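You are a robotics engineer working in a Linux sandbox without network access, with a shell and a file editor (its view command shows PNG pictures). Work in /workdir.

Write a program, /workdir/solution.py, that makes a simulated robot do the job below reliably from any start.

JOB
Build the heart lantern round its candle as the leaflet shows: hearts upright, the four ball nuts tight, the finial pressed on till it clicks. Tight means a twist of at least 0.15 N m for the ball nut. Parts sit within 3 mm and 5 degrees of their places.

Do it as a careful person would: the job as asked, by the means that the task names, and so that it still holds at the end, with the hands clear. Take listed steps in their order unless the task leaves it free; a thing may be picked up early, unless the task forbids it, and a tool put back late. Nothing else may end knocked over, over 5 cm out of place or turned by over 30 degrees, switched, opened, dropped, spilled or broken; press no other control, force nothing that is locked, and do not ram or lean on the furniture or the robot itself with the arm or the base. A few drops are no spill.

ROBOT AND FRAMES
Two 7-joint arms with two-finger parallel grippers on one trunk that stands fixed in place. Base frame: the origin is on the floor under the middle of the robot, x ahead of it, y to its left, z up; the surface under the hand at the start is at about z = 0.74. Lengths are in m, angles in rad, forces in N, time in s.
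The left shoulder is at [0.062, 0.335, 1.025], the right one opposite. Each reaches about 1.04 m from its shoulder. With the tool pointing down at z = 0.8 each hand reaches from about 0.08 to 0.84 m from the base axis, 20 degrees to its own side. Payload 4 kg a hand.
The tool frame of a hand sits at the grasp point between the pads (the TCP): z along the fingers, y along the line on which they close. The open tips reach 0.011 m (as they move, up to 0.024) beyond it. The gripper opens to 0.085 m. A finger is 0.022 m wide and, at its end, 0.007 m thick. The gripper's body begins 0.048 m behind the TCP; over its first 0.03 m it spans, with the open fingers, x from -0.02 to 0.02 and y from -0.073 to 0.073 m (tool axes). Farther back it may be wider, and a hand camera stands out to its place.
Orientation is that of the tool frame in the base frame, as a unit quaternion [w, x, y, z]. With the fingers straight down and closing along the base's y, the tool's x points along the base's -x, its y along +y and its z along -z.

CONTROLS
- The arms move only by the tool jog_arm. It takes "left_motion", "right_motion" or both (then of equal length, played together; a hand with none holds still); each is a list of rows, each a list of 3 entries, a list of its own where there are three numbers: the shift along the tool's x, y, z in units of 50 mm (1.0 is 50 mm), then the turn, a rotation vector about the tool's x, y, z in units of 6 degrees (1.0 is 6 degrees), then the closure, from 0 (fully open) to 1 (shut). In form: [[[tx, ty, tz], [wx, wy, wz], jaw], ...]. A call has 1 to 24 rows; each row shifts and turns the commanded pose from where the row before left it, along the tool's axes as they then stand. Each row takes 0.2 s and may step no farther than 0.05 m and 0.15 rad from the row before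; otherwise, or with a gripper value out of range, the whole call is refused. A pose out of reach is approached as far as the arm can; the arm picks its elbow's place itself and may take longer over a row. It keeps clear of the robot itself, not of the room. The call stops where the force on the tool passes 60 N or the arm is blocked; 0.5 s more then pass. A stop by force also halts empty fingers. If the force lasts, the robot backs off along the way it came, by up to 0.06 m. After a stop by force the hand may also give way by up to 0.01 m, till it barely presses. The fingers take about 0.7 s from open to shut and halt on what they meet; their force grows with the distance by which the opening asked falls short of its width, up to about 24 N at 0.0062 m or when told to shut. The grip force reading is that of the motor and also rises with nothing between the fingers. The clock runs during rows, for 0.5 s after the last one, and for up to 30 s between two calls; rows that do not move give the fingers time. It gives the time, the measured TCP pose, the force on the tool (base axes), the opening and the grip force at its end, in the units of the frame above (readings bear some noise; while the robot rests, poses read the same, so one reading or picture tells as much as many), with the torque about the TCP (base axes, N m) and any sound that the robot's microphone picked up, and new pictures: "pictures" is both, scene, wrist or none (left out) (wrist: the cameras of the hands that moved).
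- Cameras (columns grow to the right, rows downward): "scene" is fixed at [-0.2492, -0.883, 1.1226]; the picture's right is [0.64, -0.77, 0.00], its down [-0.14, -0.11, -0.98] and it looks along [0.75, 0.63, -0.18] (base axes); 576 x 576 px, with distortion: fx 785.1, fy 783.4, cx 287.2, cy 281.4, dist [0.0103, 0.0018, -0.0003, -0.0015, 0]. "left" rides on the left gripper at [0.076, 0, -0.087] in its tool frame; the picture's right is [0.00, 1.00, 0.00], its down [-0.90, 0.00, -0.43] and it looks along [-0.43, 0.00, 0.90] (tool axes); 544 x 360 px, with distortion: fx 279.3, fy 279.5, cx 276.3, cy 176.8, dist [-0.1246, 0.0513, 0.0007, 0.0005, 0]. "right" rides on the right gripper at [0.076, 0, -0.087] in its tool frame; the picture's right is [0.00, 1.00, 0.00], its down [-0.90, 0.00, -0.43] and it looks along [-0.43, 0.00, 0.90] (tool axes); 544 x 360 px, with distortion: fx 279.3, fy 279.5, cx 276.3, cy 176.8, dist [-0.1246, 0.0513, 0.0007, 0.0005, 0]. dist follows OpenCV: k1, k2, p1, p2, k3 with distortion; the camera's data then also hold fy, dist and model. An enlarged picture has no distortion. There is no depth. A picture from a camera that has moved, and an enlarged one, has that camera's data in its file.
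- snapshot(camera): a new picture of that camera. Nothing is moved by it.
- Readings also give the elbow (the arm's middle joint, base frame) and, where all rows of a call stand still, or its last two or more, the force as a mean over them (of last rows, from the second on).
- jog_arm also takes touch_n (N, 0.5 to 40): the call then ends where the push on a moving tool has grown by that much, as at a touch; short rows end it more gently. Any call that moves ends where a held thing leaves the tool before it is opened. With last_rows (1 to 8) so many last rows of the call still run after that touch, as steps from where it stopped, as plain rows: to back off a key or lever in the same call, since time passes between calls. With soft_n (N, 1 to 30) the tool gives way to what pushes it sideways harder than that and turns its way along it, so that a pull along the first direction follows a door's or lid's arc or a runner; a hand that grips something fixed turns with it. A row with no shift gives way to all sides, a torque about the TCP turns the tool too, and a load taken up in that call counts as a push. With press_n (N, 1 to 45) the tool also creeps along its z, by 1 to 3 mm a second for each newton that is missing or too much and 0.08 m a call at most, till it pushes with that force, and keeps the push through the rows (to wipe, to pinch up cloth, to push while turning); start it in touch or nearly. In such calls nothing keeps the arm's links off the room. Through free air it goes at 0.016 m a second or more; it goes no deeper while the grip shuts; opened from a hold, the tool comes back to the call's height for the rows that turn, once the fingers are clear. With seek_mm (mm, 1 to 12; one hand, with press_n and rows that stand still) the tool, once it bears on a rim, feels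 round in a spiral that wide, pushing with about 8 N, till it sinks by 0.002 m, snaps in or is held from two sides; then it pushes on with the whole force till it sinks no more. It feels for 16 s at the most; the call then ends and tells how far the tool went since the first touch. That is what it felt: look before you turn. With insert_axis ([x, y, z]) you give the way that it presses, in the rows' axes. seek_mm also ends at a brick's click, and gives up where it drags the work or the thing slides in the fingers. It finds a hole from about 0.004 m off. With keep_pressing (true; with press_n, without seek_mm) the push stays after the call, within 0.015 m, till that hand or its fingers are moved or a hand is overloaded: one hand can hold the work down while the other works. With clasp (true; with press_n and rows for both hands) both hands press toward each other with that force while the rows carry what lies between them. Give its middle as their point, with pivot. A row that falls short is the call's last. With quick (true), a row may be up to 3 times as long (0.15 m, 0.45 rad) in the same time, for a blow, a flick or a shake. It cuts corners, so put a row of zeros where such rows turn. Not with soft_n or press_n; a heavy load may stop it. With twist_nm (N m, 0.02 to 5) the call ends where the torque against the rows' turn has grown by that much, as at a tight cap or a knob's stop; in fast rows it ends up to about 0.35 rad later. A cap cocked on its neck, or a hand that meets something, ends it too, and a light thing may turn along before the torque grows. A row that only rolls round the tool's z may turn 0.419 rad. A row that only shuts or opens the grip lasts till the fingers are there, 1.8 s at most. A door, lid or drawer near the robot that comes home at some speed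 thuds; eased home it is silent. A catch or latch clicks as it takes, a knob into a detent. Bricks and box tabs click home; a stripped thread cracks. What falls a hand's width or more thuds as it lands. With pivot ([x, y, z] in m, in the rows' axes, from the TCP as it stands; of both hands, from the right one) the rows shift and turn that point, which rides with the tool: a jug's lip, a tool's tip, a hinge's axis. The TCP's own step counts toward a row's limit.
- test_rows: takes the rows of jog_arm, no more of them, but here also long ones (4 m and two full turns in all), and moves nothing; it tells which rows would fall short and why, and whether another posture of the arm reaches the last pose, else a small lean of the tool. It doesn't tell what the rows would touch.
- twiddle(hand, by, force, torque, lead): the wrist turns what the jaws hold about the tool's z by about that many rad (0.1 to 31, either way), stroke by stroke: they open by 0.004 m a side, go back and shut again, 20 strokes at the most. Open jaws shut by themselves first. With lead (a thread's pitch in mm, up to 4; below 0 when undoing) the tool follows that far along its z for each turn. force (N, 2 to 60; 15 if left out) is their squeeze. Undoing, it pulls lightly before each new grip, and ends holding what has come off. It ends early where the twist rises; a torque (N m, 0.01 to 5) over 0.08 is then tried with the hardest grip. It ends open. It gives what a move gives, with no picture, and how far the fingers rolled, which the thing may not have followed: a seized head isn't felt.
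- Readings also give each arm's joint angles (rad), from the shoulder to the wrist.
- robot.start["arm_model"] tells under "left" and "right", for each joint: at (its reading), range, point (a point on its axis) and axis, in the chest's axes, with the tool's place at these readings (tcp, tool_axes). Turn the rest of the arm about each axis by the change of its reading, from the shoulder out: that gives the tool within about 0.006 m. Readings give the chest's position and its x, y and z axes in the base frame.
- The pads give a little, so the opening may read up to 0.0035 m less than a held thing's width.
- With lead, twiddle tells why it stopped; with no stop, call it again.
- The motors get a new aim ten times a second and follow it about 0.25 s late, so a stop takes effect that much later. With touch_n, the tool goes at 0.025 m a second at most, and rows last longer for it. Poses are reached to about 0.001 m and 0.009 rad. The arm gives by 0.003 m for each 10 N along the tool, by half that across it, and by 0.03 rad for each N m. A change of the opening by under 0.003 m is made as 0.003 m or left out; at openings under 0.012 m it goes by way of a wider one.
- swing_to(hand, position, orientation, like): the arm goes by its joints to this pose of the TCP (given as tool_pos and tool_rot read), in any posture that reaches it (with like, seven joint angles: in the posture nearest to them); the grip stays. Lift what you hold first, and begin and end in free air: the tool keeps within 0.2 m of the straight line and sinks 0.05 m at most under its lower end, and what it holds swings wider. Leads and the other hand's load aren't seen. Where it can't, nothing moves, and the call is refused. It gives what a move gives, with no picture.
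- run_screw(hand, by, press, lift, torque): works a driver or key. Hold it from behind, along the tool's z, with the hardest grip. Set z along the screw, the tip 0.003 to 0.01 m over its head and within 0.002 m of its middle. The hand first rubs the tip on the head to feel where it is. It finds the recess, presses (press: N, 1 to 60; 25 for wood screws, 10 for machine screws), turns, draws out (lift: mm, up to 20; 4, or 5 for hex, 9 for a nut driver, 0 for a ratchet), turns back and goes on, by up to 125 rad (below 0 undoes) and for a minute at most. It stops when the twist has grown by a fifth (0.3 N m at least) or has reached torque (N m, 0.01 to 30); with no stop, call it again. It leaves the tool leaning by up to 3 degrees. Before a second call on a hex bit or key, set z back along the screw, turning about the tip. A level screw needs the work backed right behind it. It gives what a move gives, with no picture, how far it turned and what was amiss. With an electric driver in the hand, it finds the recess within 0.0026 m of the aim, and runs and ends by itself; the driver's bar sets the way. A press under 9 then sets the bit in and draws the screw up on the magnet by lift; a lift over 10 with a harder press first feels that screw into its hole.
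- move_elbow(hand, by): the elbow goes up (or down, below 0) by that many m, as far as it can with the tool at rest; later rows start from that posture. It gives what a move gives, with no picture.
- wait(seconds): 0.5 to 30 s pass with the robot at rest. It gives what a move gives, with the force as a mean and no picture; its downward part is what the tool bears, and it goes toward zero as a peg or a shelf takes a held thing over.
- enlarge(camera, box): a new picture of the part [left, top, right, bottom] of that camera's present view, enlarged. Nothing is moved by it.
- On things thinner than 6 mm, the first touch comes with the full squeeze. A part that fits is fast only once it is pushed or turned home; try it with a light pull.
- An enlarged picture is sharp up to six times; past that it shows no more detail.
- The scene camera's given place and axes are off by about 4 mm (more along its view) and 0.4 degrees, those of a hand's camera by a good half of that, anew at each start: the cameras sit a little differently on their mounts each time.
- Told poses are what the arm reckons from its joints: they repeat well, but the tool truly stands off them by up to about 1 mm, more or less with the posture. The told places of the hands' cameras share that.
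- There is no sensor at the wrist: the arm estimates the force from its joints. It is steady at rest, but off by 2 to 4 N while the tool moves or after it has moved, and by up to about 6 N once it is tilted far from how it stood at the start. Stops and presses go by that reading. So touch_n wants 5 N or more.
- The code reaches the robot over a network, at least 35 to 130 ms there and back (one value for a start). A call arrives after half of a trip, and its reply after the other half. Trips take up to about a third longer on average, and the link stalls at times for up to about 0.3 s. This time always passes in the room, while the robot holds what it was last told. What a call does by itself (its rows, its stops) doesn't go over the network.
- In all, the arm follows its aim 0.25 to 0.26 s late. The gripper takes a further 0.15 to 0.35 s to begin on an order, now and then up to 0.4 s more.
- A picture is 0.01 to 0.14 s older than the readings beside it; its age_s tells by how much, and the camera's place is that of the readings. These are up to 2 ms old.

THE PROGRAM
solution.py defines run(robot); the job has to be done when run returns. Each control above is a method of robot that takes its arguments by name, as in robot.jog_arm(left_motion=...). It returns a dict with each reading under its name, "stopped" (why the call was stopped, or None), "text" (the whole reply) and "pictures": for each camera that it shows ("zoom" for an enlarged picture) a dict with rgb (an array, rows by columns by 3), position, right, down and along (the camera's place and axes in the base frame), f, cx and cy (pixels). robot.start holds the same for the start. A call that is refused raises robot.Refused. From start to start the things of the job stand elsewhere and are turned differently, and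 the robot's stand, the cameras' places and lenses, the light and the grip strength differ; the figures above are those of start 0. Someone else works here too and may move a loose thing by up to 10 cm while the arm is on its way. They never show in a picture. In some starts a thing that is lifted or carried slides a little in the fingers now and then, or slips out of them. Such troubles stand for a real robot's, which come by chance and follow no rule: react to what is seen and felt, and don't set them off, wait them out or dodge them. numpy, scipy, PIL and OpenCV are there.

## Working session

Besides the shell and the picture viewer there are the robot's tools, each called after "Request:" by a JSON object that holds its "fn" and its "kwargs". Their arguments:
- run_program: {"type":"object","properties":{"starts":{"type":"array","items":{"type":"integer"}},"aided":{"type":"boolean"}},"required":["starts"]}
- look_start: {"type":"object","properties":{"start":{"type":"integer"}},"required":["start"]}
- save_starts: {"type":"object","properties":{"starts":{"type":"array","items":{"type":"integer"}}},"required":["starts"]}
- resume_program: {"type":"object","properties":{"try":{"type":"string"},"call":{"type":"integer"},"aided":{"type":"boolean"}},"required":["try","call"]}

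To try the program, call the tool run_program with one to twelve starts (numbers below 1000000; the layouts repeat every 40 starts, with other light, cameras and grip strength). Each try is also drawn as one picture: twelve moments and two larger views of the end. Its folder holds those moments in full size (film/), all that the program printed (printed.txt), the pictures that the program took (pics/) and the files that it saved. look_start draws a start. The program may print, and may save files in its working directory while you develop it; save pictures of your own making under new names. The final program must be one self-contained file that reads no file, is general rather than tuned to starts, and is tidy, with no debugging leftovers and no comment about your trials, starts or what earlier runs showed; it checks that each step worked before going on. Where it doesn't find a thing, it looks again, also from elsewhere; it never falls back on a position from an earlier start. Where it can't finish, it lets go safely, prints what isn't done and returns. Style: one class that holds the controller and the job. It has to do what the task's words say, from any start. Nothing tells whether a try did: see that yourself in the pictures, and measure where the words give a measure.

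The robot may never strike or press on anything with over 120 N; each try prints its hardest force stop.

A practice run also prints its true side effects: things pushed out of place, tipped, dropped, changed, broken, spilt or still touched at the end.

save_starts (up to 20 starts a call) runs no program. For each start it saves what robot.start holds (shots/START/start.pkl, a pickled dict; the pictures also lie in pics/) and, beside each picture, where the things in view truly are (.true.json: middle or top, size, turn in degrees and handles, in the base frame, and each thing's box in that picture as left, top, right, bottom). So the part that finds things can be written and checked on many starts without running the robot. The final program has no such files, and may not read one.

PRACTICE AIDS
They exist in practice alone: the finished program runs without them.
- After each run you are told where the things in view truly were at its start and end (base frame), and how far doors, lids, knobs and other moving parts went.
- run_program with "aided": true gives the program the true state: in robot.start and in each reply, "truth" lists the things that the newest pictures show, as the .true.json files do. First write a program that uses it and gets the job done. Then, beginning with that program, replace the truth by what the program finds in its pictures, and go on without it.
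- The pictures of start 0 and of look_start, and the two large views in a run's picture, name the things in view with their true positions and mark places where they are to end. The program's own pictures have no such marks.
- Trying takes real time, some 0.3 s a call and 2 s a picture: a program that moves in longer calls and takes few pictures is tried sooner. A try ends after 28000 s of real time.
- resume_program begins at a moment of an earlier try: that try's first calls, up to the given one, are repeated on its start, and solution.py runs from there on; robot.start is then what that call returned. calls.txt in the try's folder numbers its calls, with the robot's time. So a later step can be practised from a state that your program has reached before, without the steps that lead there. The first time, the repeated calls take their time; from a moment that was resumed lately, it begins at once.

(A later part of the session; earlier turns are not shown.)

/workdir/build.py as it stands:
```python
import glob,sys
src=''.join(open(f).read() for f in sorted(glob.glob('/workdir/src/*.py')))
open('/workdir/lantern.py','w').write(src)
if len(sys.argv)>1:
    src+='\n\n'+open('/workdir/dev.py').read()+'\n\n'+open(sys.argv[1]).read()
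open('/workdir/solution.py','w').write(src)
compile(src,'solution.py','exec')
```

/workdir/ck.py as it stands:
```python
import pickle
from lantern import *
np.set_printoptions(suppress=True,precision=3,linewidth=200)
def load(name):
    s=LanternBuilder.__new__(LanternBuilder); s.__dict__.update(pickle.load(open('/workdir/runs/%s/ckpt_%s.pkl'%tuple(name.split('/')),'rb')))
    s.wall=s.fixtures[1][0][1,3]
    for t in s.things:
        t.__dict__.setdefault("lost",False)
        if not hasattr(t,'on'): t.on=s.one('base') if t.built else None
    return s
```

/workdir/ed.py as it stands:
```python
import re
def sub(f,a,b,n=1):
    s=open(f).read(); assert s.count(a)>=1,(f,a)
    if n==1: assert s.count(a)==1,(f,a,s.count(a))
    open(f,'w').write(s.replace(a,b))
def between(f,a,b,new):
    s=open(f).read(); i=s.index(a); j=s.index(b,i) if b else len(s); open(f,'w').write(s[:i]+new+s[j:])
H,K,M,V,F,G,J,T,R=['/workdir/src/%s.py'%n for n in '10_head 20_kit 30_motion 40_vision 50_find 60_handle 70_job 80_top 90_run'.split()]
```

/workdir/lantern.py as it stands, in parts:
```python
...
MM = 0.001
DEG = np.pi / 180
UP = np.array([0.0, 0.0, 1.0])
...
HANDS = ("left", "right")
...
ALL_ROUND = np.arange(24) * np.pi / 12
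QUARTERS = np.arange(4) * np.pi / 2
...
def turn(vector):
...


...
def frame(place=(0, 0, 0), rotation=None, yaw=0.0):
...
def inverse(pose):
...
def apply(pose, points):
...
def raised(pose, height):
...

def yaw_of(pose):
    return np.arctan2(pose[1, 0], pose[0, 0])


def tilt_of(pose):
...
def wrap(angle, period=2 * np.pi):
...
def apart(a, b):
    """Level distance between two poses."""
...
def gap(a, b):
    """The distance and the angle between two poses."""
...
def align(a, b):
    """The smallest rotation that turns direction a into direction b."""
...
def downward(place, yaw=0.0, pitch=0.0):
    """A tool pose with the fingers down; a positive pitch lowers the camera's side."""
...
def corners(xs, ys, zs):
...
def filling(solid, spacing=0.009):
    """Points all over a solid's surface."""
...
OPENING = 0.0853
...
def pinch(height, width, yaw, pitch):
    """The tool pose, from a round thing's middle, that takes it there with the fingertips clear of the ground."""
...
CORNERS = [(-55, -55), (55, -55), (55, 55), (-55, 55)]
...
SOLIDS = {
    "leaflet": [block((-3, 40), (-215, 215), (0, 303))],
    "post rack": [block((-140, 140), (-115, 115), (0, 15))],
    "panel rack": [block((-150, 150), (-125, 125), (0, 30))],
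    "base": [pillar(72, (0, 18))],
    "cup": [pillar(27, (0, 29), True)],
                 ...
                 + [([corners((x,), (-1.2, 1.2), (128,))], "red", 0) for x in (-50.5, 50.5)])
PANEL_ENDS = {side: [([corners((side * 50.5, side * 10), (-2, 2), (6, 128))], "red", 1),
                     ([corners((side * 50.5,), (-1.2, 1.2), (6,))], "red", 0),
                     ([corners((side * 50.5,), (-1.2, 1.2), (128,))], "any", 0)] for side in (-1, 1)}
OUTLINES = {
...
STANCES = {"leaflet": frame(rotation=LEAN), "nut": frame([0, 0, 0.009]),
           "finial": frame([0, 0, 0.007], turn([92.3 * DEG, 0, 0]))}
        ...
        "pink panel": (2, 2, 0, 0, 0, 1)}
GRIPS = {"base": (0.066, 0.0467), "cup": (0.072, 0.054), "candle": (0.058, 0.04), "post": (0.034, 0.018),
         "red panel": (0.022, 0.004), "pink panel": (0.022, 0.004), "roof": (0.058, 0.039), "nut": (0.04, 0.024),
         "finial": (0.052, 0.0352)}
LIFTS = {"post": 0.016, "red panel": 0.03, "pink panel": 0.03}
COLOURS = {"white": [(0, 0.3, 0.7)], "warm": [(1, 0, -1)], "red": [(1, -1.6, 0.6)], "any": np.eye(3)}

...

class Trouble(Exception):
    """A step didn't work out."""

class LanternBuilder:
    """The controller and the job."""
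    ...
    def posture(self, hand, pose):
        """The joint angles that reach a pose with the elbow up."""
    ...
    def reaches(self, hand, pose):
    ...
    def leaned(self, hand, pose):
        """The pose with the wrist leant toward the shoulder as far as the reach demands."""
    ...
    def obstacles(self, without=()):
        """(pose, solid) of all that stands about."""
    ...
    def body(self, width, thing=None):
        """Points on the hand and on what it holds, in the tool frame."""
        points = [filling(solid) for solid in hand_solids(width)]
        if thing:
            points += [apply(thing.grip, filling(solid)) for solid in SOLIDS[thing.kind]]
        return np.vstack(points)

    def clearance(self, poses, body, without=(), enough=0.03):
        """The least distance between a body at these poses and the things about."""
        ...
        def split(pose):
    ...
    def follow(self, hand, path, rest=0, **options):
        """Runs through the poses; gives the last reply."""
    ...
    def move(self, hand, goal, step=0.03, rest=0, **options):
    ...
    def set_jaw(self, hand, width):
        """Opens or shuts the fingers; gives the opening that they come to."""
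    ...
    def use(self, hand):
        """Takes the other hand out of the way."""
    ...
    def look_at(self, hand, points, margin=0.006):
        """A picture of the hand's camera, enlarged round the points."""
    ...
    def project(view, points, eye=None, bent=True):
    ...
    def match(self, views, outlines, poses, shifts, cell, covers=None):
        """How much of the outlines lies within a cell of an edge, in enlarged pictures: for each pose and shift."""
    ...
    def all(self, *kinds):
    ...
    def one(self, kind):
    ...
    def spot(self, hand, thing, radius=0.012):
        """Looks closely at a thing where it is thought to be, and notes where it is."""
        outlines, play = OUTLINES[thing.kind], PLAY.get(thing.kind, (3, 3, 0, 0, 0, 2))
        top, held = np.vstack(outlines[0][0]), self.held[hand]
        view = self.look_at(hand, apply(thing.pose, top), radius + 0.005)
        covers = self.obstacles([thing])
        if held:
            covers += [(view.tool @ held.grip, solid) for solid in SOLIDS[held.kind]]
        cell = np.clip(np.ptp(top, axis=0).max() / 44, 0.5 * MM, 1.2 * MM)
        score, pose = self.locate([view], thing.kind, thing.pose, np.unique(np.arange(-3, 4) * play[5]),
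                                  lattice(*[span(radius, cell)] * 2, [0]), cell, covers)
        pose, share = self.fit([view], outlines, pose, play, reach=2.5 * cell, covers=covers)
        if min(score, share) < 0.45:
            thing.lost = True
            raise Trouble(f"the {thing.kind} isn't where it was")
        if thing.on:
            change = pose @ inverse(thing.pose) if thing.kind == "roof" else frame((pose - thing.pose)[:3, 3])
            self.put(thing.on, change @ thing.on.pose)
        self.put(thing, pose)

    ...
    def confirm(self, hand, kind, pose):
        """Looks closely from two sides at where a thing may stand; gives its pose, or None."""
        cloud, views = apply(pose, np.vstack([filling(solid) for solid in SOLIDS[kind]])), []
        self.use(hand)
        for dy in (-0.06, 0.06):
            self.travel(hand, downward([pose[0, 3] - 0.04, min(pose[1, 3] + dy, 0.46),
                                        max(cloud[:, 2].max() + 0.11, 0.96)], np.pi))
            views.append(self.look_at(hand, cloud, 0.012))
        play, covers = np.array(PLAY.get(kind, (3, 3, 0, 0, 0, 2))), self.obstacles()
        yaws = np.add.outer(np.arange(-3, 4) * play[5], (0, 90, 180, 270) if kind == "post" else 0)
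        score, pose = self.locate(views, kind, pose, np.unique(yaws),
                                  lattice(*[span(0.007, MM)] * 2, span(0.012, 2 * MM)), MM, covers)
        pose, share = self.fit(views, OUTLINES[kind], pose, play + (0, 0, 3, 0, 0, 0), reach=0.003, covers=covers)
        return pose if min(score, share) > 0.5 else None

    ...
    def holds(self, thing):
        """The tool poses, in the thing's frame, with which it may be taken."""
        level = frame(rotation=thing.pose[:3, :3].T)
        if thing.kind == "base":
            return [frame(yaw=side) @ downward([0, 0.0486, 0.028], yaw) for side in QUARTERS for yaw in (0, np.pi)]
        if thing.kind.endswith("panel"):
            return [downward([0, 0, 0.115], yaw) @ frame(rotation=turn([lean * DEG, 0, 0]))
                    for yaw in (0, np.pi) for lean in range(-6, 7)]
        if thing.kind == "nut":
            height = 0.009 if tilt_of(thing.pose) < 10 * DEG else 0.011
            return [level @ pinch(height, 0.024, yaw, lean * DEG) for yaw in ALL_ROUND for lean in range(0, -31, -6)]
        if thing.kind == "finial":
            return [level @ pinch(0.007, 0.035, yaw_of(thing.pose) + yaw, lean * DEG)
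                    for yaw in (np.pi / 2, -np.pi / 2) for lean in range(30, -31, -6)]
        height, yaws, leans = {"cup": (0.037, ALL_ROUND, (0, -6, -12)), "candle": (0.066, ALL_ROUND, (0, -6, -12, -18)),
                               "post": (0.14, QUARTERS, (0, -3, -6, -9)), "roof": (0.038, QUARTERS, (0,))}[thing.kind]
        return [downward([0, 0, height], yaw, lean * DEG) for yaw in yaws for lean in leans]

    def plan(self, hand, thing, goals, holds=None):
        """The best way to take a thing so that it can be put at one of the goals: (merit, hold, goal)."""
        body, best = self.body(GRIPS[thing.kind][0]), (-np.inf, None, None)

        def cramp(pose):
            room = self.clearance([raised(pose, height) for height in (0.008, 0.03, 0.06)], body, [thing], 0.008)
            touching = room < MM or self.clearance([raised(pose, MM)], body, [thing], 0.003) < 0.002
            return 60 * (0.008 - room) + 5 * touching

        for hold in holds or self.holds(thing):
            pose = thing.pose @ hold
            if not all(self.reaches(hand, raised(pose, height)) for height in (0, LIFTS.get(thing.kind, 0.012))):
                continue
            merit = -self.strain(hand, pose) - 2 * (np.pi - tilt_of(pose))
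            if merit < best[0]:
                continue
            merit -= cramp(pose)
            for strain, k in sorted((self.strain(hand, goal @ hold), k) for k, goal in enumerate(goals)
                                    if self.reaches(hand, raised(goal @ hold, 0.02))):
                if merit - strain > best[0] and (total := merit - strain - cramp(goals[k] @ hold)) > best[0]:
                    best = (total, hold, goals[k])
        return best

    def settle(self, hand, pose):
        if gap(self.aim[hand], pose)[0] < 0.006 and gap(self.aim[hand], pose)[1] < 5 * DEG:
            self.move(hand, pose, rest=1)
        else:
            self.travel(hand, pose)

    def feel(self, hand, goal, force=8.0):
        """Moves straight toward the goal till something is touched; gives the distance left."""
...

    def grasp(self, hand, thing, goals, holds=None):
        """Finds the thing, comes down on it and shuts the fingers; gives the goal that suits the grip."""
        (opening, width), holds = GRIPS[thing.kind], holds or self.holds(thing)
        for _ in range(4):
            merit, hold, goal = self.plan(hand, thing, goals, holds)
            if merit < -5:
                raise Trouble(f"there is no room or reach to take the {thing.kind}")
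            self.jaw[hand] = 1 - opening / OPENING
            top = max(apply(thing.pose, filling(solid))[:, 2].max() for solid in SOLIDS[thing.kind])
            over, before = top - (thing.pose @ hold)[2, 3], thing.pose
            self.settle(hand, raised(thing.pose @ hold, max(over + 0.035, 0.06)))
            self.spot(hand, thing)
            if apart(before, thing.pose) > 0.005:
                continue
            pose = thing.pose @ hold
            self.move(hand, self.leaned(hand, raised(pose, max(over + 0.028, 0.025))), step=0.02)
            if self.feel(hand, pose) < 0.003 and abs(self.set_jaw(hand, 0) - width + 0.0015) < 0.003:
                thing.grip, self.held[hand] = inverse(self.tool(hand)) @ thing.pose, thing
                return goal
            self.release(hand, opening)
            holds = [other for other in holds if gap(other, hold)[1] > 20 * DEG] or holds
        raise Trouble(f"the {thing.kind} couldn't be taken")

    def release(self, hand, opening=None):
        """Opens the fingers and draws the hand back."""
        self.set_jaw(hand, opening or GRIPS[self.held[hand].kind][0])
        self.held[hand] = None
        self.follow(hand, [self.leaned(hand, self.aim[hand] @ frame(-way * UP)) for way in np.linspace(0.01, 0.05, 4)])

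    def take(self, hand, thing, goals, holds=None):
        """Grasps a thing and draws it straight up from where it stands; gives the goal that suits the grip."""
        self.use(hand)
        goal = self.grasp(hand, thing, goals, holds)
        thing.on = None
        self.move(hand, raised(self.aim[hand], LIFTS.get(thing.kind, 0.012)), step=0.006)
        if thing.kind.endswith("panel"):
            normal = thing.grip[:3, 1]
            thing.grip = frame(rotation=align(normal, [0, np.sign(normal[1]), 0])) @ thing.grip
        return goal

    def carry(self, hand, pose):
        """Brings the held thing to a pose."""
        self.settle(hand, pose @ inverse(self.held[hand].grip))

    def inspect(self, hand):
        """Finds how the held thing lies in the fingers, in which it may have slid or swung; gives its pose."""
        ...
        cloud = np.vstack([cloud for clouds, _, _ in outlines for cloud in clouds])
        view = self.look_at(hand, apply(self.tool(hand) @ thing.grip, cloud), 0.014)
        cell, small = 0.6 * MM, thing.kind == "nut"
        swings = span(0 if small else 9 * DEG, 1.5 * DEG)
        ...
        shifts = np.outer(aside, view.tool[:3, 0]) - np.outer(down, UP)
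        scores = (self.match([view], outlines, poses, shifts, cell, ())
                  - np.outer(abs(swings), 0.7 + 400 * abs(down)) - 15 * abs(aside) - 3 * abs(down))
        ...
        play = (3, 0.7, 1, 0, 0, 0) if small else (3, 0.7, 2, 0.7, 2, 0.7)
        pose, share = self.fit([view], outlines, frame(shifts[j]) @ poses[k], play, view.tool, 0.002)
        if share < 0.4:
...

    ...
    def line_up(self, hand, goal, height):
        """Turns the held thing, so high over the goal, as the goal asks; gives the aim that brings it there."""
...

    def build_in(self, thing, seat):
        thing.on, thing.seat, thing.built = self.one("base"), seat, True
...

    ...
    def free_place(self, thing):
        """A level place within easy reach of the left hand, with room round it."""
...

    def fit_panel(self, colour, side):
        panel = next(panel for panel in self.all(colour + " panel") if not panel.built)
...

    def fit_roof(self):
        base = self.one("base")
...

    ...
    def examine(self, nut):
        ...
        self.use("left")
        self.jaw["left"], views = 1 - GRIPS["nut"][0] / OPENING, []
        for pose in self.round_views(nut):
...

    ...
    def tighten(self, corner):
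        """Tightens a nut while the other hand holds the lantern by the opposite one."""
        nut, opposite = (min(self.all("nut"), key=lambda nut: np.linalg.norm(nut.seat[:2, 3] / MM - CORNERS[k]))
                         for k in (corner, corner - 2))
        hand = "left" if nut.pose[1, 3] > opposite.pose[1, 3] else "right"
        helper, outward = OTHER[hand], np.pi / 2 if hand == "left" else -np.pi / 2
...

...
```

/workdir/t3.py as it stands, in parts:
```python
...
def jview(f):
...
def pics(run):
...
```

View /workdir/v/a.png

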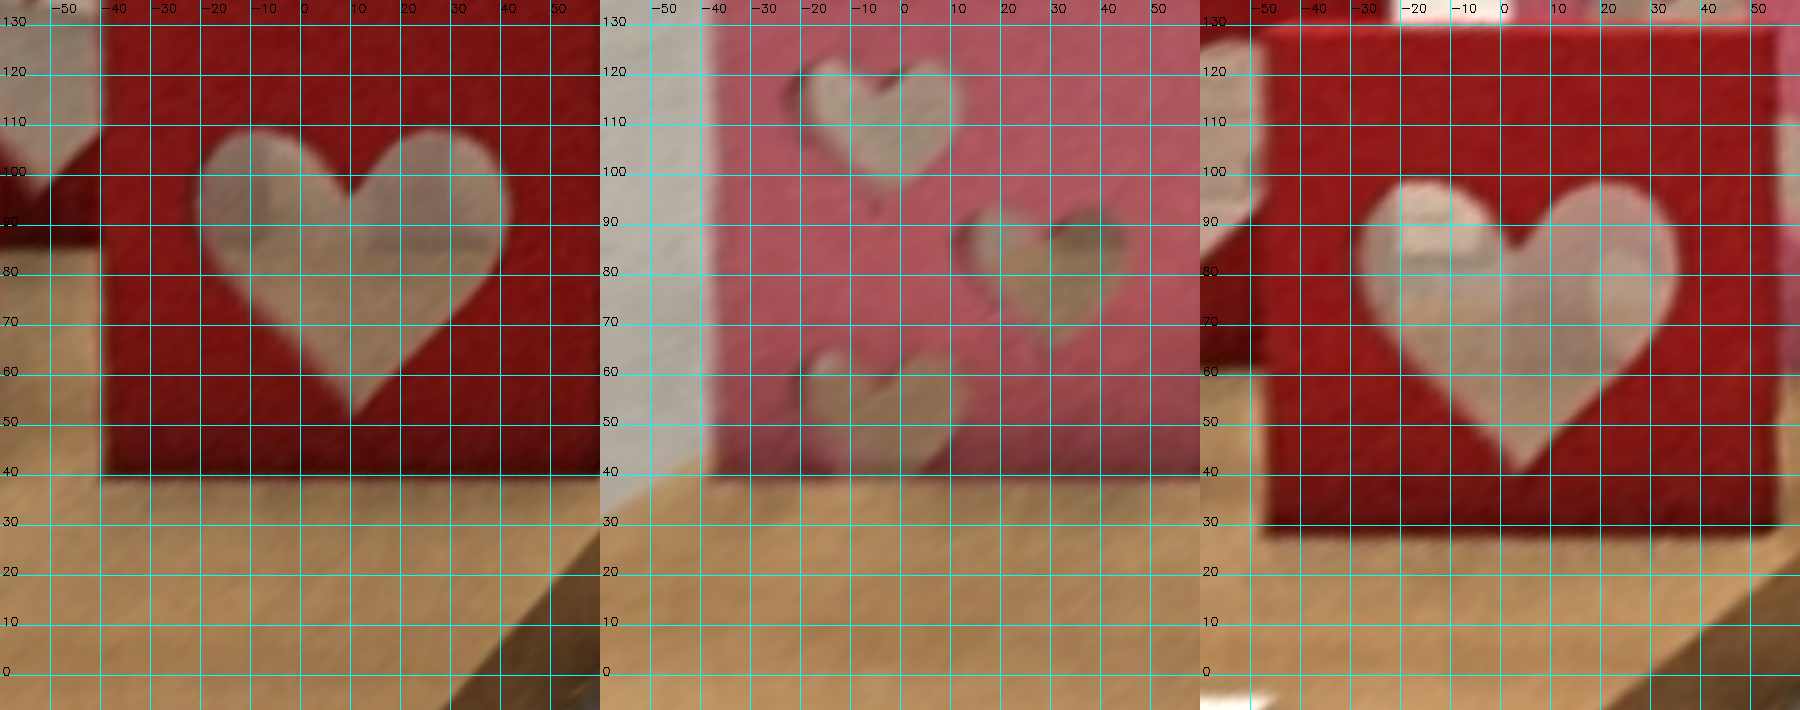

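View /workdir/v/b.png

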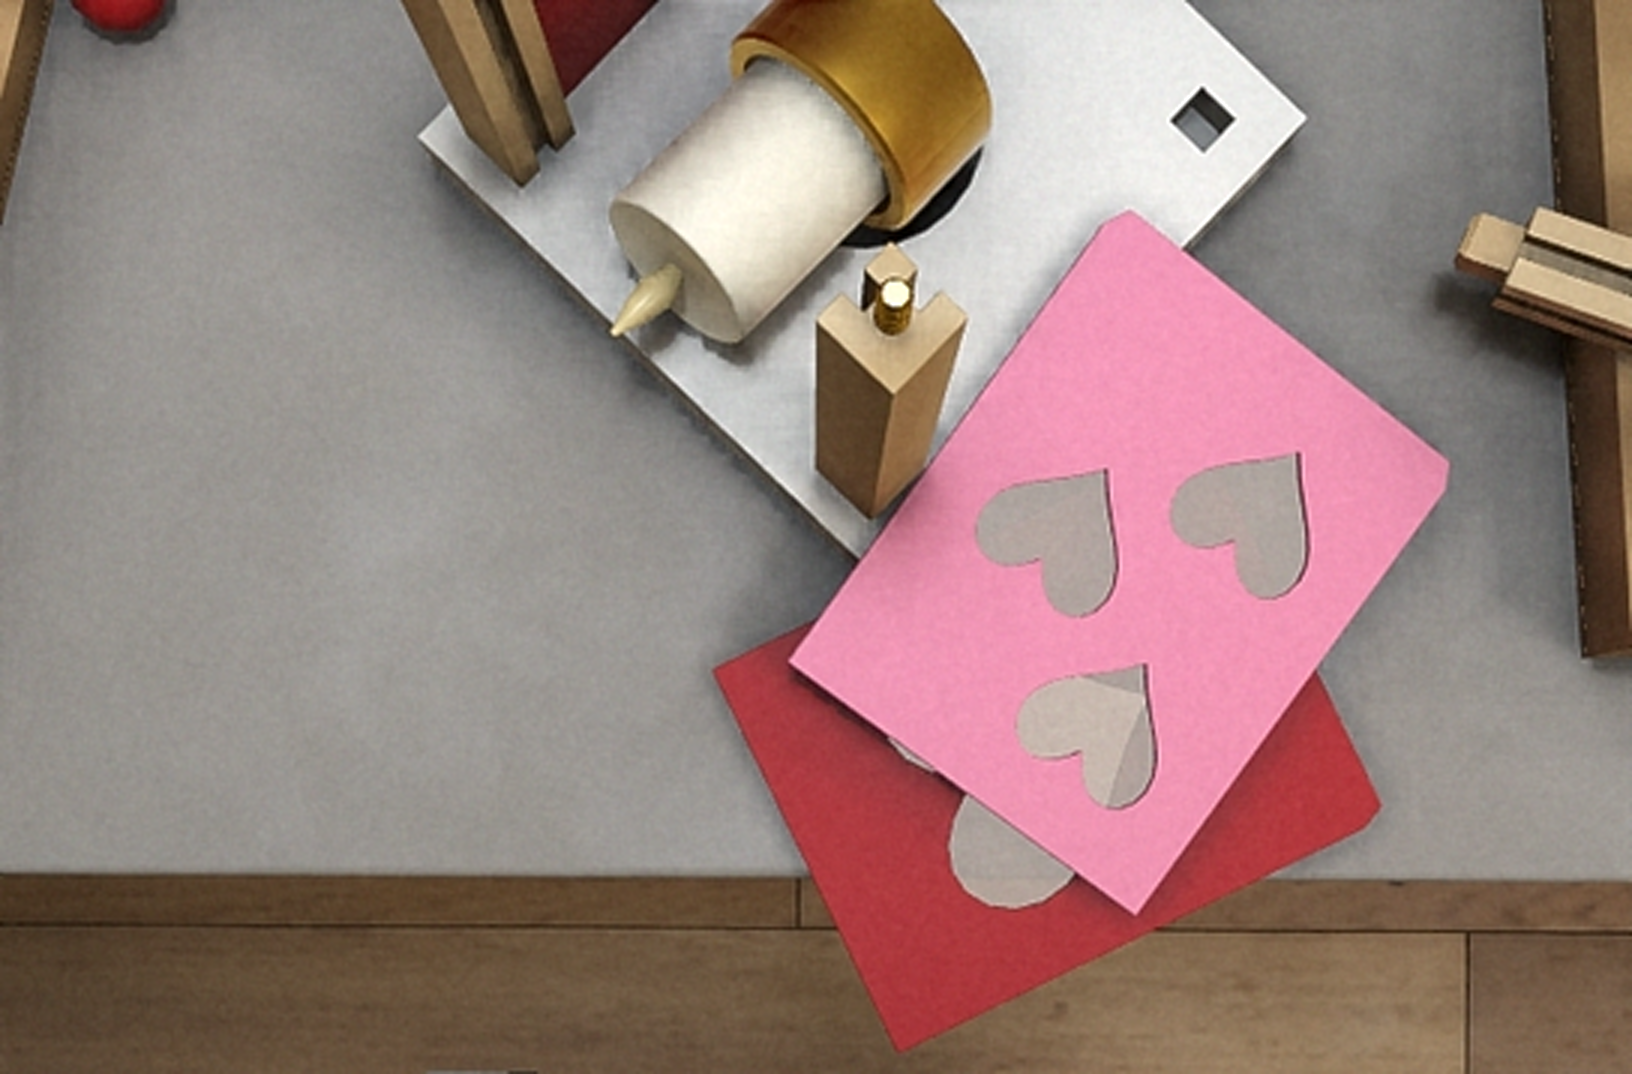

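```bash
cd /workdir
rm -rf src_old && cp -r src src_old && cat > e1.py <<'E'
from ed import *
sub(H,'''def yaw_of(pose):''','''def backed(pose, way):
    """A tool pose drawn back along the fingers."""
    return pose @ frame(-way * UP)


def yaw_of(pose):''')
between(K,'GRIPS = {','LIFTS =','''GIRTHS = {"base": 46.7, "cup": 54, "candle": 40, "post": 18, "red panel": 4, "pink panel": 4, "roof": 39, "nut": 24,
          "finial": (35.2, 14, 46.7)}
SPARE = 0.017
''')
sub(K,'''class Trouble(''','''def girth(kind, hold):
    """How wide a thing is between the fingers; hold is the tool's pose in its frame."""
    return np.broadcast_to(GIRTHS[kind], 3)[abs(hold[:3, 1]).argmax()] * MM


class Trouble(''')
sub(K,'''PANEL_ENDS = {side: [([corners((side * 50.5, side * 10), (-2, 2), (6, 128))], "red", 1),
                     ([corners((side * 50.5,), (-1.2, 1.2), (6,))], "red", 0),
                     ([corners((side * 50.5,), (-1.2, 1.2), (128,))], "any", 0)] for side in (-1, 1)}''',
'''PANEL_ENDS = {side: [([corners((side * 50.5, side * 42), (-2, 2), (6, 128))], "red", 1),
                     ([corners((side * 50.5,), (-1.2, 1.2), (6,))], "red", 0),
                     ([corners((side * 50.5,), (-1.2, 1.2), (128,))], "any", 0)] for side in (-1, 1)}''')
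sub(F,'''        if thing.on:
            change''','''        if thing.on and not (thing.built and thing.kind == "post"):
            change''')
between(G,'''        if thing.kind.endswith("panel"):
            return [downward''','''        if thing.kind == "nut":''','''        if thing.kind.endswith("panel"):
            return [frame(0.015 * UP, turn([lean * DEG, 0, 0])) @ downward(height * UP, yaw)
                    for height in (0.1, 0.107) for yaw in (0, np.pi) for lean in sorted(range(-8, 9), key=abs)]
''')
between(G,'''        if thing.kind == "finial":
            return [level''','''        height, yaws''','''        if thing.kind == "finial":
            return [frame(middle * UP) @ level @ pinch(0.007, width, yaw_of(thing.pose) + yaw + flip, lean * DEG)
                    for middle, width, yaw in ((0, 0.035, np.pi / 2), (-0.0156, 0.047, 0))
                    for flip in (0, np.pi) for lean in range(30, -31, -6)]
''')
between(G,'    def plan(','    def settle(','''    def cramp(self, thing, pose, hold):
        """How short of room the open hand is on its way to a hold on a thing at this pose; over 5 if it would touch."""
        body, tool = self.body(girth(thing.kind, hold) + SPARE), pose @ hold
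        room = self.clearance([backed(tool, way) for way in (0.008, 0.03, 0.06)], body, [thing], 0.008)
        return 60 * (0.008 - room) + 5 * (room < MM or self.clearance([raised(tool, MM)], body, [thing], 0.003) < 0.002)

    def plan(self, hand, thing, goals, holds=None):
        """The best way to take a thing so that it can be put at one of the goals: (merit, hold, goal)."""
        best = (-np.inf, None, None)
        for hold in holds or self.holds(thing):
            pose = thing.pose @ hold
            if not (self.reaches(hand, pose) and self.reaches(hand, self.lifted(thing, pose))):
                continue
            merit = (-self.strain(hand, pose) - 2 * (np.pi - tilt_of(pose))
                     - 30 * (girth(thing.kind, hold) - girth(thing.kind, frame(yaw=np.pi / 2))))
            if merit < best[0]:
                continue
            merit -= self.cramp(thing, thing.pose, hold)
            for strain, k in sorted((self.strain(hand, goal @ hold), k) for k, goal in enumerate(goals)
                                    if self.reaches(hand, raised(goal @ hold, 0.02))):
                if merit - strain > best[0] and (total := merit - strain - self.cramp(thing, goals[k], hold)) > best[0]:
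                    best = (total, hold, goals[k])
        return best

    @staticmethod
    def lifted(thing, pose):
        """The tool pose at which a thing is free of what it stood in."""
        if thing.kind.endswith("panel"):
            return backed(pose, 0.03)
        return raised(pose, 0.016 if thing.kind == "post" else 0.012)

''')
sub(K,'''LIFTS = {"post": 0.016, "red panel": 0.03, "pink panel": 0.03}
''','')
between(G,'    def grasp(','    def carry(','''    def grasp(self, hand, thing, goals, holds=None):
        """Finds the thing, comes down on it and shuts the fingers; gives the goal that suits the grip."""
        holds = holds or self.holds(thing)
        for _ in range(4):
            merit, hold, goal = self.plan(hand, thing, goals, holds)
            if merit < -5:
                raise Trouble(f"there is no room or reach to take the {thing.kind}")
            width, before = girth(thing.kind, hold), thing.pose
            points = apply(inverse(hold), np.vstack([filling(solid) for solid in SOLIDS[thing.kind]]))
            over = -points[:, 2].min()
            self.jaw[hand] = 1 - (width + SPARE + 2 * abs(hold[1, 3]) * thing.kind.endswith("panel")) / OPENING
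            self.settle(hand, backed(thing.pose @ hold, max(over + 0.035, 0.06)))
            self.spot(hand, thing)
            if apart(before, thing.pose) > 0.005:
                continue
            pose = thing.pose @ hold
            self.move(hand, self.leaned(hand, backed(pose, max(over + 0.028, 0.025))), step=0.02)
            if self.feel(hand, pose) < 0.003 and abs(self.set_jaw(hand, 0) - width + 0.0015) < 0.003:
                thing.grip, self.held[hand] = inverse(self.tool(hand)) @ thing.pose, thing
                return goal
            self.release(hand, width + SPARE)
            holds = [other for other in holds if gap(other, hold)[1] > 20 * DEG] or holds
        raise Trouble(f"the {thing.kind} couldn't be taken")

    def release(self, hand, opening=None):
        """Opens the fingers and draws the hand back."""
        self.set_jaw(hand, opening or girth(self.held[hand].kind, inverse(self.held[hand].grip)) + SPARE)
        self.held[hand] = None
        self.follow(hand, [self.leaned(hand, backed(self.aim[hand], way)) for way in np.linspace(0.01, 0.05, 4)])

    def take(self, hand, thing, goals, holds=None):
        """Grasps a thing and draws it from where it stands; gives the goal that suits the grip."""
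        self.use(hand)
        goal = self.grasp(hand, thing, goals, holds)
        thing.on = None
        if thing.kind.endswith("panel"):
            normal = thing.grip[:3, 1]
            thing.grip = frame(rotation=align(normal, [0, np.sign(normal[1]), 0])) @ thing.grip
            thing.grip[1, 3] = 0
        self.move(hand, self.lifted(thing, self.aim[hand]), step=0.006)
        return goal

''')
sub(G,'''        view = self.look_at(hand, apply(self.tool(hand) @ thing.grip, cloud), 0.014)
''','''        view, covers = self.look_at(hand, apply(self.tool(hand) @ thing.grip, cloud), 0.012), self.obstacles()
''')
sub(G,'self.match([view], outlines, poses, shifts, cell, ())','self.match([view], outlines, poses, shifts, cell, covers)')
sub(G,'play, view.tool, 0.002)','play, view.tool, 0.002, covers)')
between(J,'    def fit_panel(','    def fit_roof(','''    def find_grooves(self, hand, side, seat):
        """Where a panel has to go, from close pictures of the two posts, taken with the panel a little aside."""
        base = self.one("base")
        goal = base.pose @ seat
        aside = 0.035 * np.sign(goal[:3, 1] @ (self.shoulder[hand] - goal[:3, 3]))
        self.carry(hand, goal @ frame([0, aside, 0.158], yaw=2 * DEG))
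        self.spot(hand, base)
        ends = []
        for corner, groove in ((side, [0.0065, 0, 0]), ((side + 1) % 4, [0, 0.0065, 0])):
            post = self.seated("post", corner)
            self.spot(hand, post, 0.005)
            ends.append(apply(post.pose, groove))
        way, yaw = ends[1] - ends[0], yaw_of(goal)
        return frame([*np.mean(ends, 0)[:2], goal[2, 3]], yaw=yaw + wrap(np.arctan2(way[1], way[0]) - yaw, np.pi))

    def enter_grooves(self, hand, goal):
        """Brings the panel's foot between the studs and a little way into the grooves; gives the aim that
        takes it home, or None if it caught on a post."""
        panel = self.held[hand]
        self.carry(hand, raised(goal, 0.15))
        home = self.line_up(hand, goal, 0.15)
        for _ in range(4):
            self.follow(hand, [raised(home, height) for height in (0.145, 0.14, 0.136, 0.133)], rest=1)
            pose = self.inspect(hand)
            miss = apply(inverse(goal), pose[:3, 3])
            if abs(miss[0]) < 0.001 and abs(miss[1]) < 0.0004:
                break
            home = frame(goal[:3, :2] @ -miss[:2] * 0.8) @ raised(self.aim[hand], -miss[2])
        home, grip = raised(self.aim[hand], -miss[2]), panel.grip
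        for height in (0.1255, 0.119):
            short = self.feel(hand, raised(home, height), 6)
            self.inspect(hand)
            if short > 0.0025 or gap(grip, panel.grip)[0] > 0.0025:
                self.move(hand, raised(home, 0.155), step=0.006)
                return None
        return home

    def fit_panel(self, colour, side):
        hand, base = "right", self.one("base")
        panel = next(panel for panel in self.all(colour + " panel") if not panel.built)
        seat = frame(yaw=QUARTERS[side]) @ frame([0, -0.055, 0.018])
        seats = [seat, seat @ frame(yaw=np.pi)] if colour == "red" else [seat]
        if self.held[hand] is not panel:
            panel.seat = inverse(base.pose) @ self.take(hand, panel, [base.pose @ seat for seat in seats])
        for _ in range(5):
            home = self.enter_grooves(hand, self.find_grooves(hand, side, panel.seat))
            if home is None:
                continue
            self.feel(hand, raised(home, -0.005), 10)
            if self.tool(hand)[2, 3] < home[2, 3] + 0.003:
                self.build_in(panel, panel.seat)
                self.release(hand)
                return
            self.move(hand, raised(home, 0.155), step=0.008)
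        raise Trouble(f"a {colour} panel didn't go into its grooves")

''')
sub(G,'''    def build_in(self''','''    def seated(self, kind, corner):
        """The post or nut at a corner of the lantern."""
        return min((thing for thing in self.all(kind) if thing.built),
                   key=lambda thing: np.linalg.norm(thing.seat[:2, 3] / MM - CORNERS[corner]))

    def build_in(self''')
between(T,'        nut, opposite = (min(','        hand = "left" if nut','''        nut, opposite = self.seated("nut", corner), self.seated("nut", corner - 2)
''')
sub(T,'1 - GRIPS["nut"][0] / OPENING','1 - 0.04 / OPENING')
E
python3 e1.py && grep -n "GRIPS\|LIFTS" src/*.py; python3 build.py && cat > t16.py <<'E'
from ck import *
import time
for k,name in ((10,'trouble'),(16,'trouble')):
    s=load(f'028_start{k}/{name}'); b=s.one('base')
    for t in s.things:
        if t.kind.endswith(' panel') and not t.built:
            for side in ((0,2) if 'pink' in t.kind else (1,3)):
                seat=frame(yaw=QUARTERS[side]) @ frame([0, -0.055, 0.018]); t0=time.time()
                m,h,g=s.plan('right',t,[b.pose@seat])
                print(k,t.kind,side,round(m,2),None if h is None else (h[:3,3]*1e3,(np.pi-tilt_of(h))/DEG),round(time.time()-t0,2))
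s=load('028_start13/trouble'); f=s.one('finial'); place=s.free_place(f)
for hand in HANDS: m,h,g=s.plan(hand,f,[place@frame(yaw=y)@STANCES['finial'] for y in ALL_ROUND[::2]]); print(m,h, h is not None and girth('finial',h))
E
python3 t16.py
```

```text
10 pink panel 0 -5.74 (array([  0.   ,  -9.326, 121.593]), np.float64(4.999999999999995)) 0.09
10 pink panel 2 -0.22 (array([  0.   ,  -9.326, 121.593]), np.float64(4.999999999999995)) 0.03
16 pink panel 0 -0.05 (array([  0.,   0., 115.]), np.float64(0.0)) 0.06
16 pink panel 2 -0.04 (array([  0.,   0., 115.]), np.float64(0.0)) 0.03
16 red panel 1 -5.76 (array([  0.   ,  -9.326, 121.593]), np.float64(4.999999999999995)) 0.11
16 red panel 3 -0.22 (array([  0.   ,  -9.326, 121.593]), np.float64(4.999999999999995)) 0.05
16 pink panel 0 -0.15 (array([  0.   ,  -5.234, 114.863]), np.float64(3.000000000000042)) 0.05
16 pink panel 2 -0.15 (array([  0.   ,  -5.6  , 121.853]), np.float64(3.000000000000042)) 0.03
-0.36229750433957314 [[-1.    -0.     0.    -0.   ]
 [-0.    -0.04  -0.999  0.016]
 [ 0.    -0.999  0.04  -0.016]
 [ 0.     0.     0.     1.   ]] 0.046700000000000005
-1.008624246770067 [[ 0.951 -0.     0.309 -0.002]
 [ 0.309  0.04  -0.95   0.018]
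 [-0.012  0.999  0.038 -0.016]
 [ 0.     0.     0.     1.   ]] 0.046700000000000005
```

```bash
cd /workdir && cat > e1.py <<'E'
from ed import *
sub(K,'''SPARE = 0.017
''','')
sub(K,'''class Trouble(''','''def opening(kind, hold):
    """How wide the fingers have to be on their way to a hold."""
    aside = abs(hold[1, 3]) if kind.endswith("panel") else 0
    return girth(kind, hold) + max(0.017, 2 * aside + 0.007)


def settled(kind, hold):
    """The hold as it is once a thing with flat faces has come to lie between the pads."""
    if kind not in ("post", "red panel", "pink panel"):
        return hold
    grip = inverse(hold)
    normal = grip[:3, abs(grip[1, :3]).argmax()]
    grip = frame(rotation=align(normal, [0, np.sign(normal[1]), 0])) @ grip
    return inverse(frame([0, -grip[1, 3], 0]) @ grip)


class Trouble(''')
between(G,'    def cramp(','    @staticmethod\n    def lifted','''    def cramp(self, thing, pose, hold):
        """How short of room the open hand is on its way to a hold on a thing at this pose."""
        body, tool = self.body(opening(thing.kind, hold)), pose @ hold
        room = self.clearance([backed(tool, way) for way in (0.008, 0.03, 0.06)], body, [thing], 0.008)
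        touching = room < MM or self.clearance([raised(tool, MM)], body, [thing], 0.003) < 0.002
        return np.inf if touching else 60 * (0.008 - room)

    def plan(self, hand, thing, goals, holds=None):
        """The best way to take a thing so that it can be put at one of the goals: (merit, hold, goal)."""
        best = (-np.inf, None, None)
        for hold in holds or self.holds(thing):
            pose, grip = thing.pose @ hold, settled(thing.kind, hold)
            if not (self.reaches(hand, pose) and self.reaches(hand, self.lifted(thing, pose))):
                continue
            merit = -self.strain(hand, pose) - 2 * (np.pi - tilt_of(pose)) - 30 * girth(thing.kind, hold)
            if merit < best[0]:
                continue
            merit -= self.cramp(thing, thing.pose, hold)
            for strain, k in sorted((self.strain(hand, goal @ grip), k) for k, goal in enumerate(goals)
                                    if self.reaches(hand, raised(goal @ grip, 0.02))):
                if merit - strain > best[0] and (total := merit - strain - self.cramp(thing, goals[k], grip)) > best[0]:
                    best = (total, hold, goals[k])
        return best

''')
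sub(G,'''            merit, hold, goal = self.plan(hand, thing, goals, holds)
            if merit < -5:''','''            _, hold, goal = self.plan(hand, thing, goals, holds)
            if hold is None:''')
sub(G,'''            width, before = girth(thing.kind, hold), thing.pose
            points = apply(inverse(hold), np.vstack([filling(solid) for solid in SOLIDS[thing.kind]]))
            over = -points[:, 2].min()
            self.jaw[hand] = 1 - (width + SPARE + 2 * abs(hold[1, 3]) * thing.kind.endswith("panel")) / OPENING
''','''            width, spread, before = girth(thing.kind, hold), opening(thing.kind, hold), thing.pose
            over = -apply(inverse(hold), skin(thing.kind))[:, 2].min()
            self.jaw[hand] = 1 - spread / OPENING
''')
sub(G,'''                thing.grip, self.held[hand] = inverse(self.tool(hand)) @ thing.pose, thing
                return goal
            self.release(hand, width + SPARE)''','''                thing.grip = inverse(settled(thing.kind, inverse(thing.pose) @ self.tool(hand)))
                self.held[hand] = thing
                return goal
            self.release(hand, spread)''')
sub(G,'''    def release(self, hand, opening=None):''','''    def release(self, hand, spread=None):''')
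sub(G,'''opening or girth(self.held[hand].kind, inverse(self.held[hand].grip)) + SPARE)''','''spread or opening(self.held[hand].kind, inverse(self.held[hand].grip)))''')
between(G,'''        if thing.kind.endswith("panel"):
            normal = thing.grip''','''        self.move(hand, self.lifted''','')
sub(K,'def girth(','''def skin(kind):
    """Points all over a thing."""
    return np.vstack([filling(solid) for solid in SOLIDS[kind]])


def girth(''')
sub(M,'''            points += [apply(thing.grip, filling(solid)) for solid in SOLIDS[thing.kind]]''','''            points.append(apply(thing.grip, skin(thing.kind)))''')
sub(F,'apply(pose, np.vstack([filling(solid) for solid in SOLIDS[kind]])), []','apply(pose, skin(kind)), []')
E
python3 e1.py && python3 build.py && python3 t16.py; python3 - <<'E'
# every post/panel/roof in all surveyed layouts: is there a plan?
from ck import *
import glob
for f in sorted(glob.glob('runs/02[58]_start*/ckpt_the_base.pkl')):
    s=load(f.split('/')[1]+'/the_base'); b=s.one('base'); out=[]
    for k,t in enumerate(s.all('post')):
        seat=frame([*np.array(CORNERS[k]) * MM, 0.006], yaw=QUARTERS[k]); m,h,g=s.plan('left',t,[b.pose@seat]); out.append('X' if h is None else '%d'%round((np.pi-tilt_of(h))/DEG))
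        if h is not None: s.build_in(t,seat)
    for c,side in(('red',1),('red',3),('pink',0),('pink',2)):
        t=next(p for p in s.all(c+' panel') if not p.built); seat=frame(yaw=QUARTERS[side]) @ frame([0, -0.055, 0.018])
        m,h,g=s.plan('right',t,[b.pose@x for x in([seat,seat@frame(yaw=np.pi)] if c=='red' else [seat])]); out.append('X' if h is None else '%d/%d'%(round((np.pi-tilt_of(h))/DEG),h[2,3]*1e3)); s.build_in(t,seat)
    print(f.split('/')[1],out)
E
```

```text
10 pink panel 0 -0.33 (array([  0.   ,  -8.716, 114.619]), np.float64(4.999999999999995)) 0.05
10 pink panel 2 -0.34 (array([  0.   ,  -9.326, 121.593]), np.float64(4.999999999999995)) 0.03
16 pink panel 0 -0.17 (array([  0.,   0., 115.]), np.float64(0.0)) 0.07
16 pink panel 2 -0.16 (array([  0.,   0., 115.]), np.float64(0.0)) 0.03
16 red panel 1 -0.35 (array([  0.   ,  -9.326, 121.593]), np.float64(4.999999999999995)) 0.06
16 red panel 3 -0.34 (array([  0.   ,  -9.326, 121.593]), np.float64(4.999999999999995)) 0.05
16 pink panel 0 -0.27 (array([  0.   ,  -5.6  , 121.853]), np.float64(3.000000000000042)) 0.05
16 pink panel 2 -0.27 (array([  0.   ,  -5.234, 114.863]), np.float64(3.000000000000042)) 0.03
-1.4182975043395734 [[-1.    -0.     0.    -0.   ]
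 [-0.    -0.04  -0.999  0.016]
 [ 0.    -0.999  0.04  -0.016]
 [ 0.     0.     0.     1.   ]] 0.046700000000000005
-2.0646242467700673 [[ 0.951 -0.     0.309 -0.002]
 [ 0.309  0.04  -0.95   0.018]
 [-0.012  0.999  0.038 -0.016]
 [ 0.     0.     0.     1.   ]] 0.046700000000000005
025_start0 ['0', '0', '9', '3', '0/115', '2/121', '0/115', '2/121']
025_start10 ['0', '0', '0', '0', '0/115', '3/121', '0/115', '4/121']
025_start2 ['0', '0', '0', '0', '0/115', '0/115', '0/115', '0/115']
025_start3 ['0', '0', '0', 'X', '0/115', '0/115', '0/115', '0/115']
025_start4 ['0', '0', '0', '0', '0/115', '0/115', '0/115', '0/115']
025_start5 ['0', '0', '0', '0', '0/115', '0/115', '0/115', '0/115']
025_start6 ['0', '0', '0', '0', '0/115', '0/122', '0/115', '0/115']
025_start7 ['0', '0', '0', '0', '0/115', '0/115', '0/115', '0/115']
025_start9 ['0', '0', '0', '0', '0/115', '0/115', '0/115', '0/115']
028_start0 ['0', '0', '9', '3', '0/115', '2/121', '0/115', '2/121']
028_start10 ['0', '0', '0', '0', '0/115', '3/121', '0/115', '4/121']
028_start11 ['0', '0', '0', '0', '0/115', '1/114', '0/115', '4/121']
028_start12 ['0', '0', '0', '0', '0/115', '0/115', '0/115', '0/115']
028_start14 ['0', '0', '0', '0', '0/115', '0/115', '0/115', '1/121']
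028_start15 ['0', '0', '0', '0', '0/115', '0/115', '0/115', '0/115']
028_start16 ['0', '0', '0', '0', '0/115', '5/121', '0/115', '3/114']
028_start17 ['0', '0', '0', '0', '0/115', '0/115', '0/115', '0/115']
028_start18 ['0', '0', '0', '0', '0/115', '0/115', '0/122', '0/115']
028_start5 ['0', '0', '0', '0', '0/115', '0/115', '0/115', '0/115']
028_start8 ['0', '0', '0', '0', '0/115', '0/115', '0/115', '0/115']
```

```bash
cd /workdir && python3 - <<'E'
from ck import *
s=load('025_start3/post_3'); b=s.one('base'); t=[p for p in s.all('post') if not p.built][0]; print(t.pose[:3,3],yaw_of(t.pose)/DEG,s.wall)
seat=frame([*np.array(CORNERS[3]) * MM, 0.006], yaw=QUARTERS[3])
for h in s.holds(t)[::4]:
    p=t.pose@h; g=b.pose@seat
    print(s.reaches('left',p),s.posture('left',p)[6].round(2),s.cramp(t,t.pose,h),s.reaches('left',g@h),s.posture('left',g@h)[6].round(2),s.cramp(t,g,h))
s=load('025_start3/the_base'); print(s.wall,[ (t.kind,np.round(t.pose[:3,3]*1e3)) for t in s.things])
E
```

```text
[0.686 0.492 0.743] 99.07047929582274 0.5520430922787556
True 1.66 inf True -2.21 0.0
True 0.09 inf True 2.5 0.0
True -1.48 inf True 0.93 0.0
False -3.05 inf True -0.64 0.0
0.5520430922787556 [('panel rack', array([ 603., -241.,  740.])), ('post rack', array([601., 391., 740.])), ('leaflet', array([839.,  55., 740.])), ('post', array([714., 320., 743.])), ('post', array([705., 378., 743.])), ('post', array([696., 435., 743.])), ('post', array([686., 492., 743.])), ('red panel', array([ 661., -314.,  743.])), ('pink panel', array([ 679., -187.,  743.])), ('red panel', array([ 733., -195.,  743.])), ('pink panel', array([ 716., -322.,  743.])), ('roof', array([ 545., -234.,  770.])), ('base', array([500.,   0., 740.])), ('cup', array([605., 389., 755.])), ('candle', array([593., 469., 755.])),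 ('finial', array([656., 215., 747.])), ('nut', array([420., 209., 749.])), ('nut', array([459., 481., 764.])), ('nut', array([527., 310., 764.])), ('nut', array([507., 390., 764.]))]
```

```bash
cd /workdir && cat > t18.py <<'E'
from t3 import *
import ck,glob
ims=[]
for f in sorted(glob.glob('runs/02[58]_start*/ckpt_the_base.pkl')):
    run=f.split('/')[1]; s=ck.load(run+'/the_base'); r=s.one('post rack'); top=apply(r.pose,corners((-140,140),(-115,115),(15,)))[:,1].max()
    if top<0.46: continue
    v=jview([p for p in pics(run) if p.endswith('left.png')][0])
    X,Y=np.meshgrid(np.arange(.85,.35,-.002),np.arange(.8,.35,-.002),indexing='ij'); u=np.float32(LanternBuilder.project(v,np.stack([X,Y,0*X+.74],-1)))
    im=cv2.remap(v.rgb[:,:,::-1].astype(np.uint8),u,None,cv2.INTER_LINEAR)
    for y in(.55,.6,.65,.7): cv2.line(im,(int((.8-y)/.002),0),(int((.8-y)/.002),30),(0,255,0),1)
    cv2.putText(im,'%s %.0f w%.0f'%(run[-7:],top*1e3,s.wall*1e3),(2,240),0,.45,(255,255,0)); ims.append(im)
ims+= [ims[0]*0]*(-len(ims)%6)
cv2.imwrite('v/a.png',np.vstack([np.hstack(ims[i:i+6]) for i in range(0,len(ims),6)]))
E
python3 t18.py
```

```text
(no output)
```

View /workdir/v/a.png

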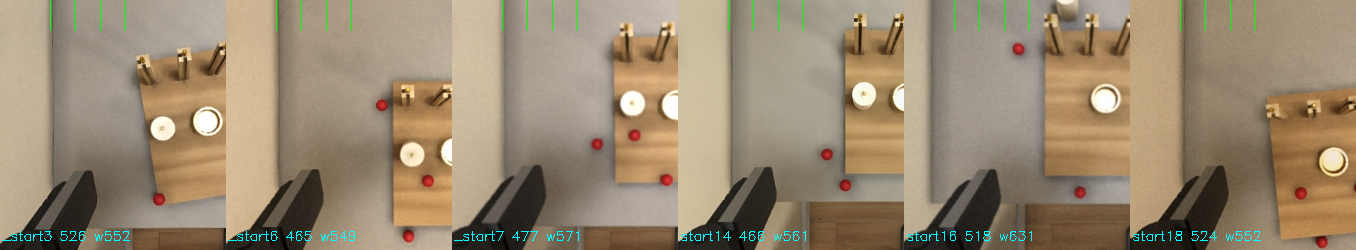

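```bash
cd /workdir && sed -i 's/if top<0.46: continue/if top>=0.46 or run in("025_start0","025_start10"): continue/; s/np.arange(.8,.35,-.002)/np.arange(.8,.3,-.002)/' t18.py && python3 t18.py
```

```text
(no output)
```

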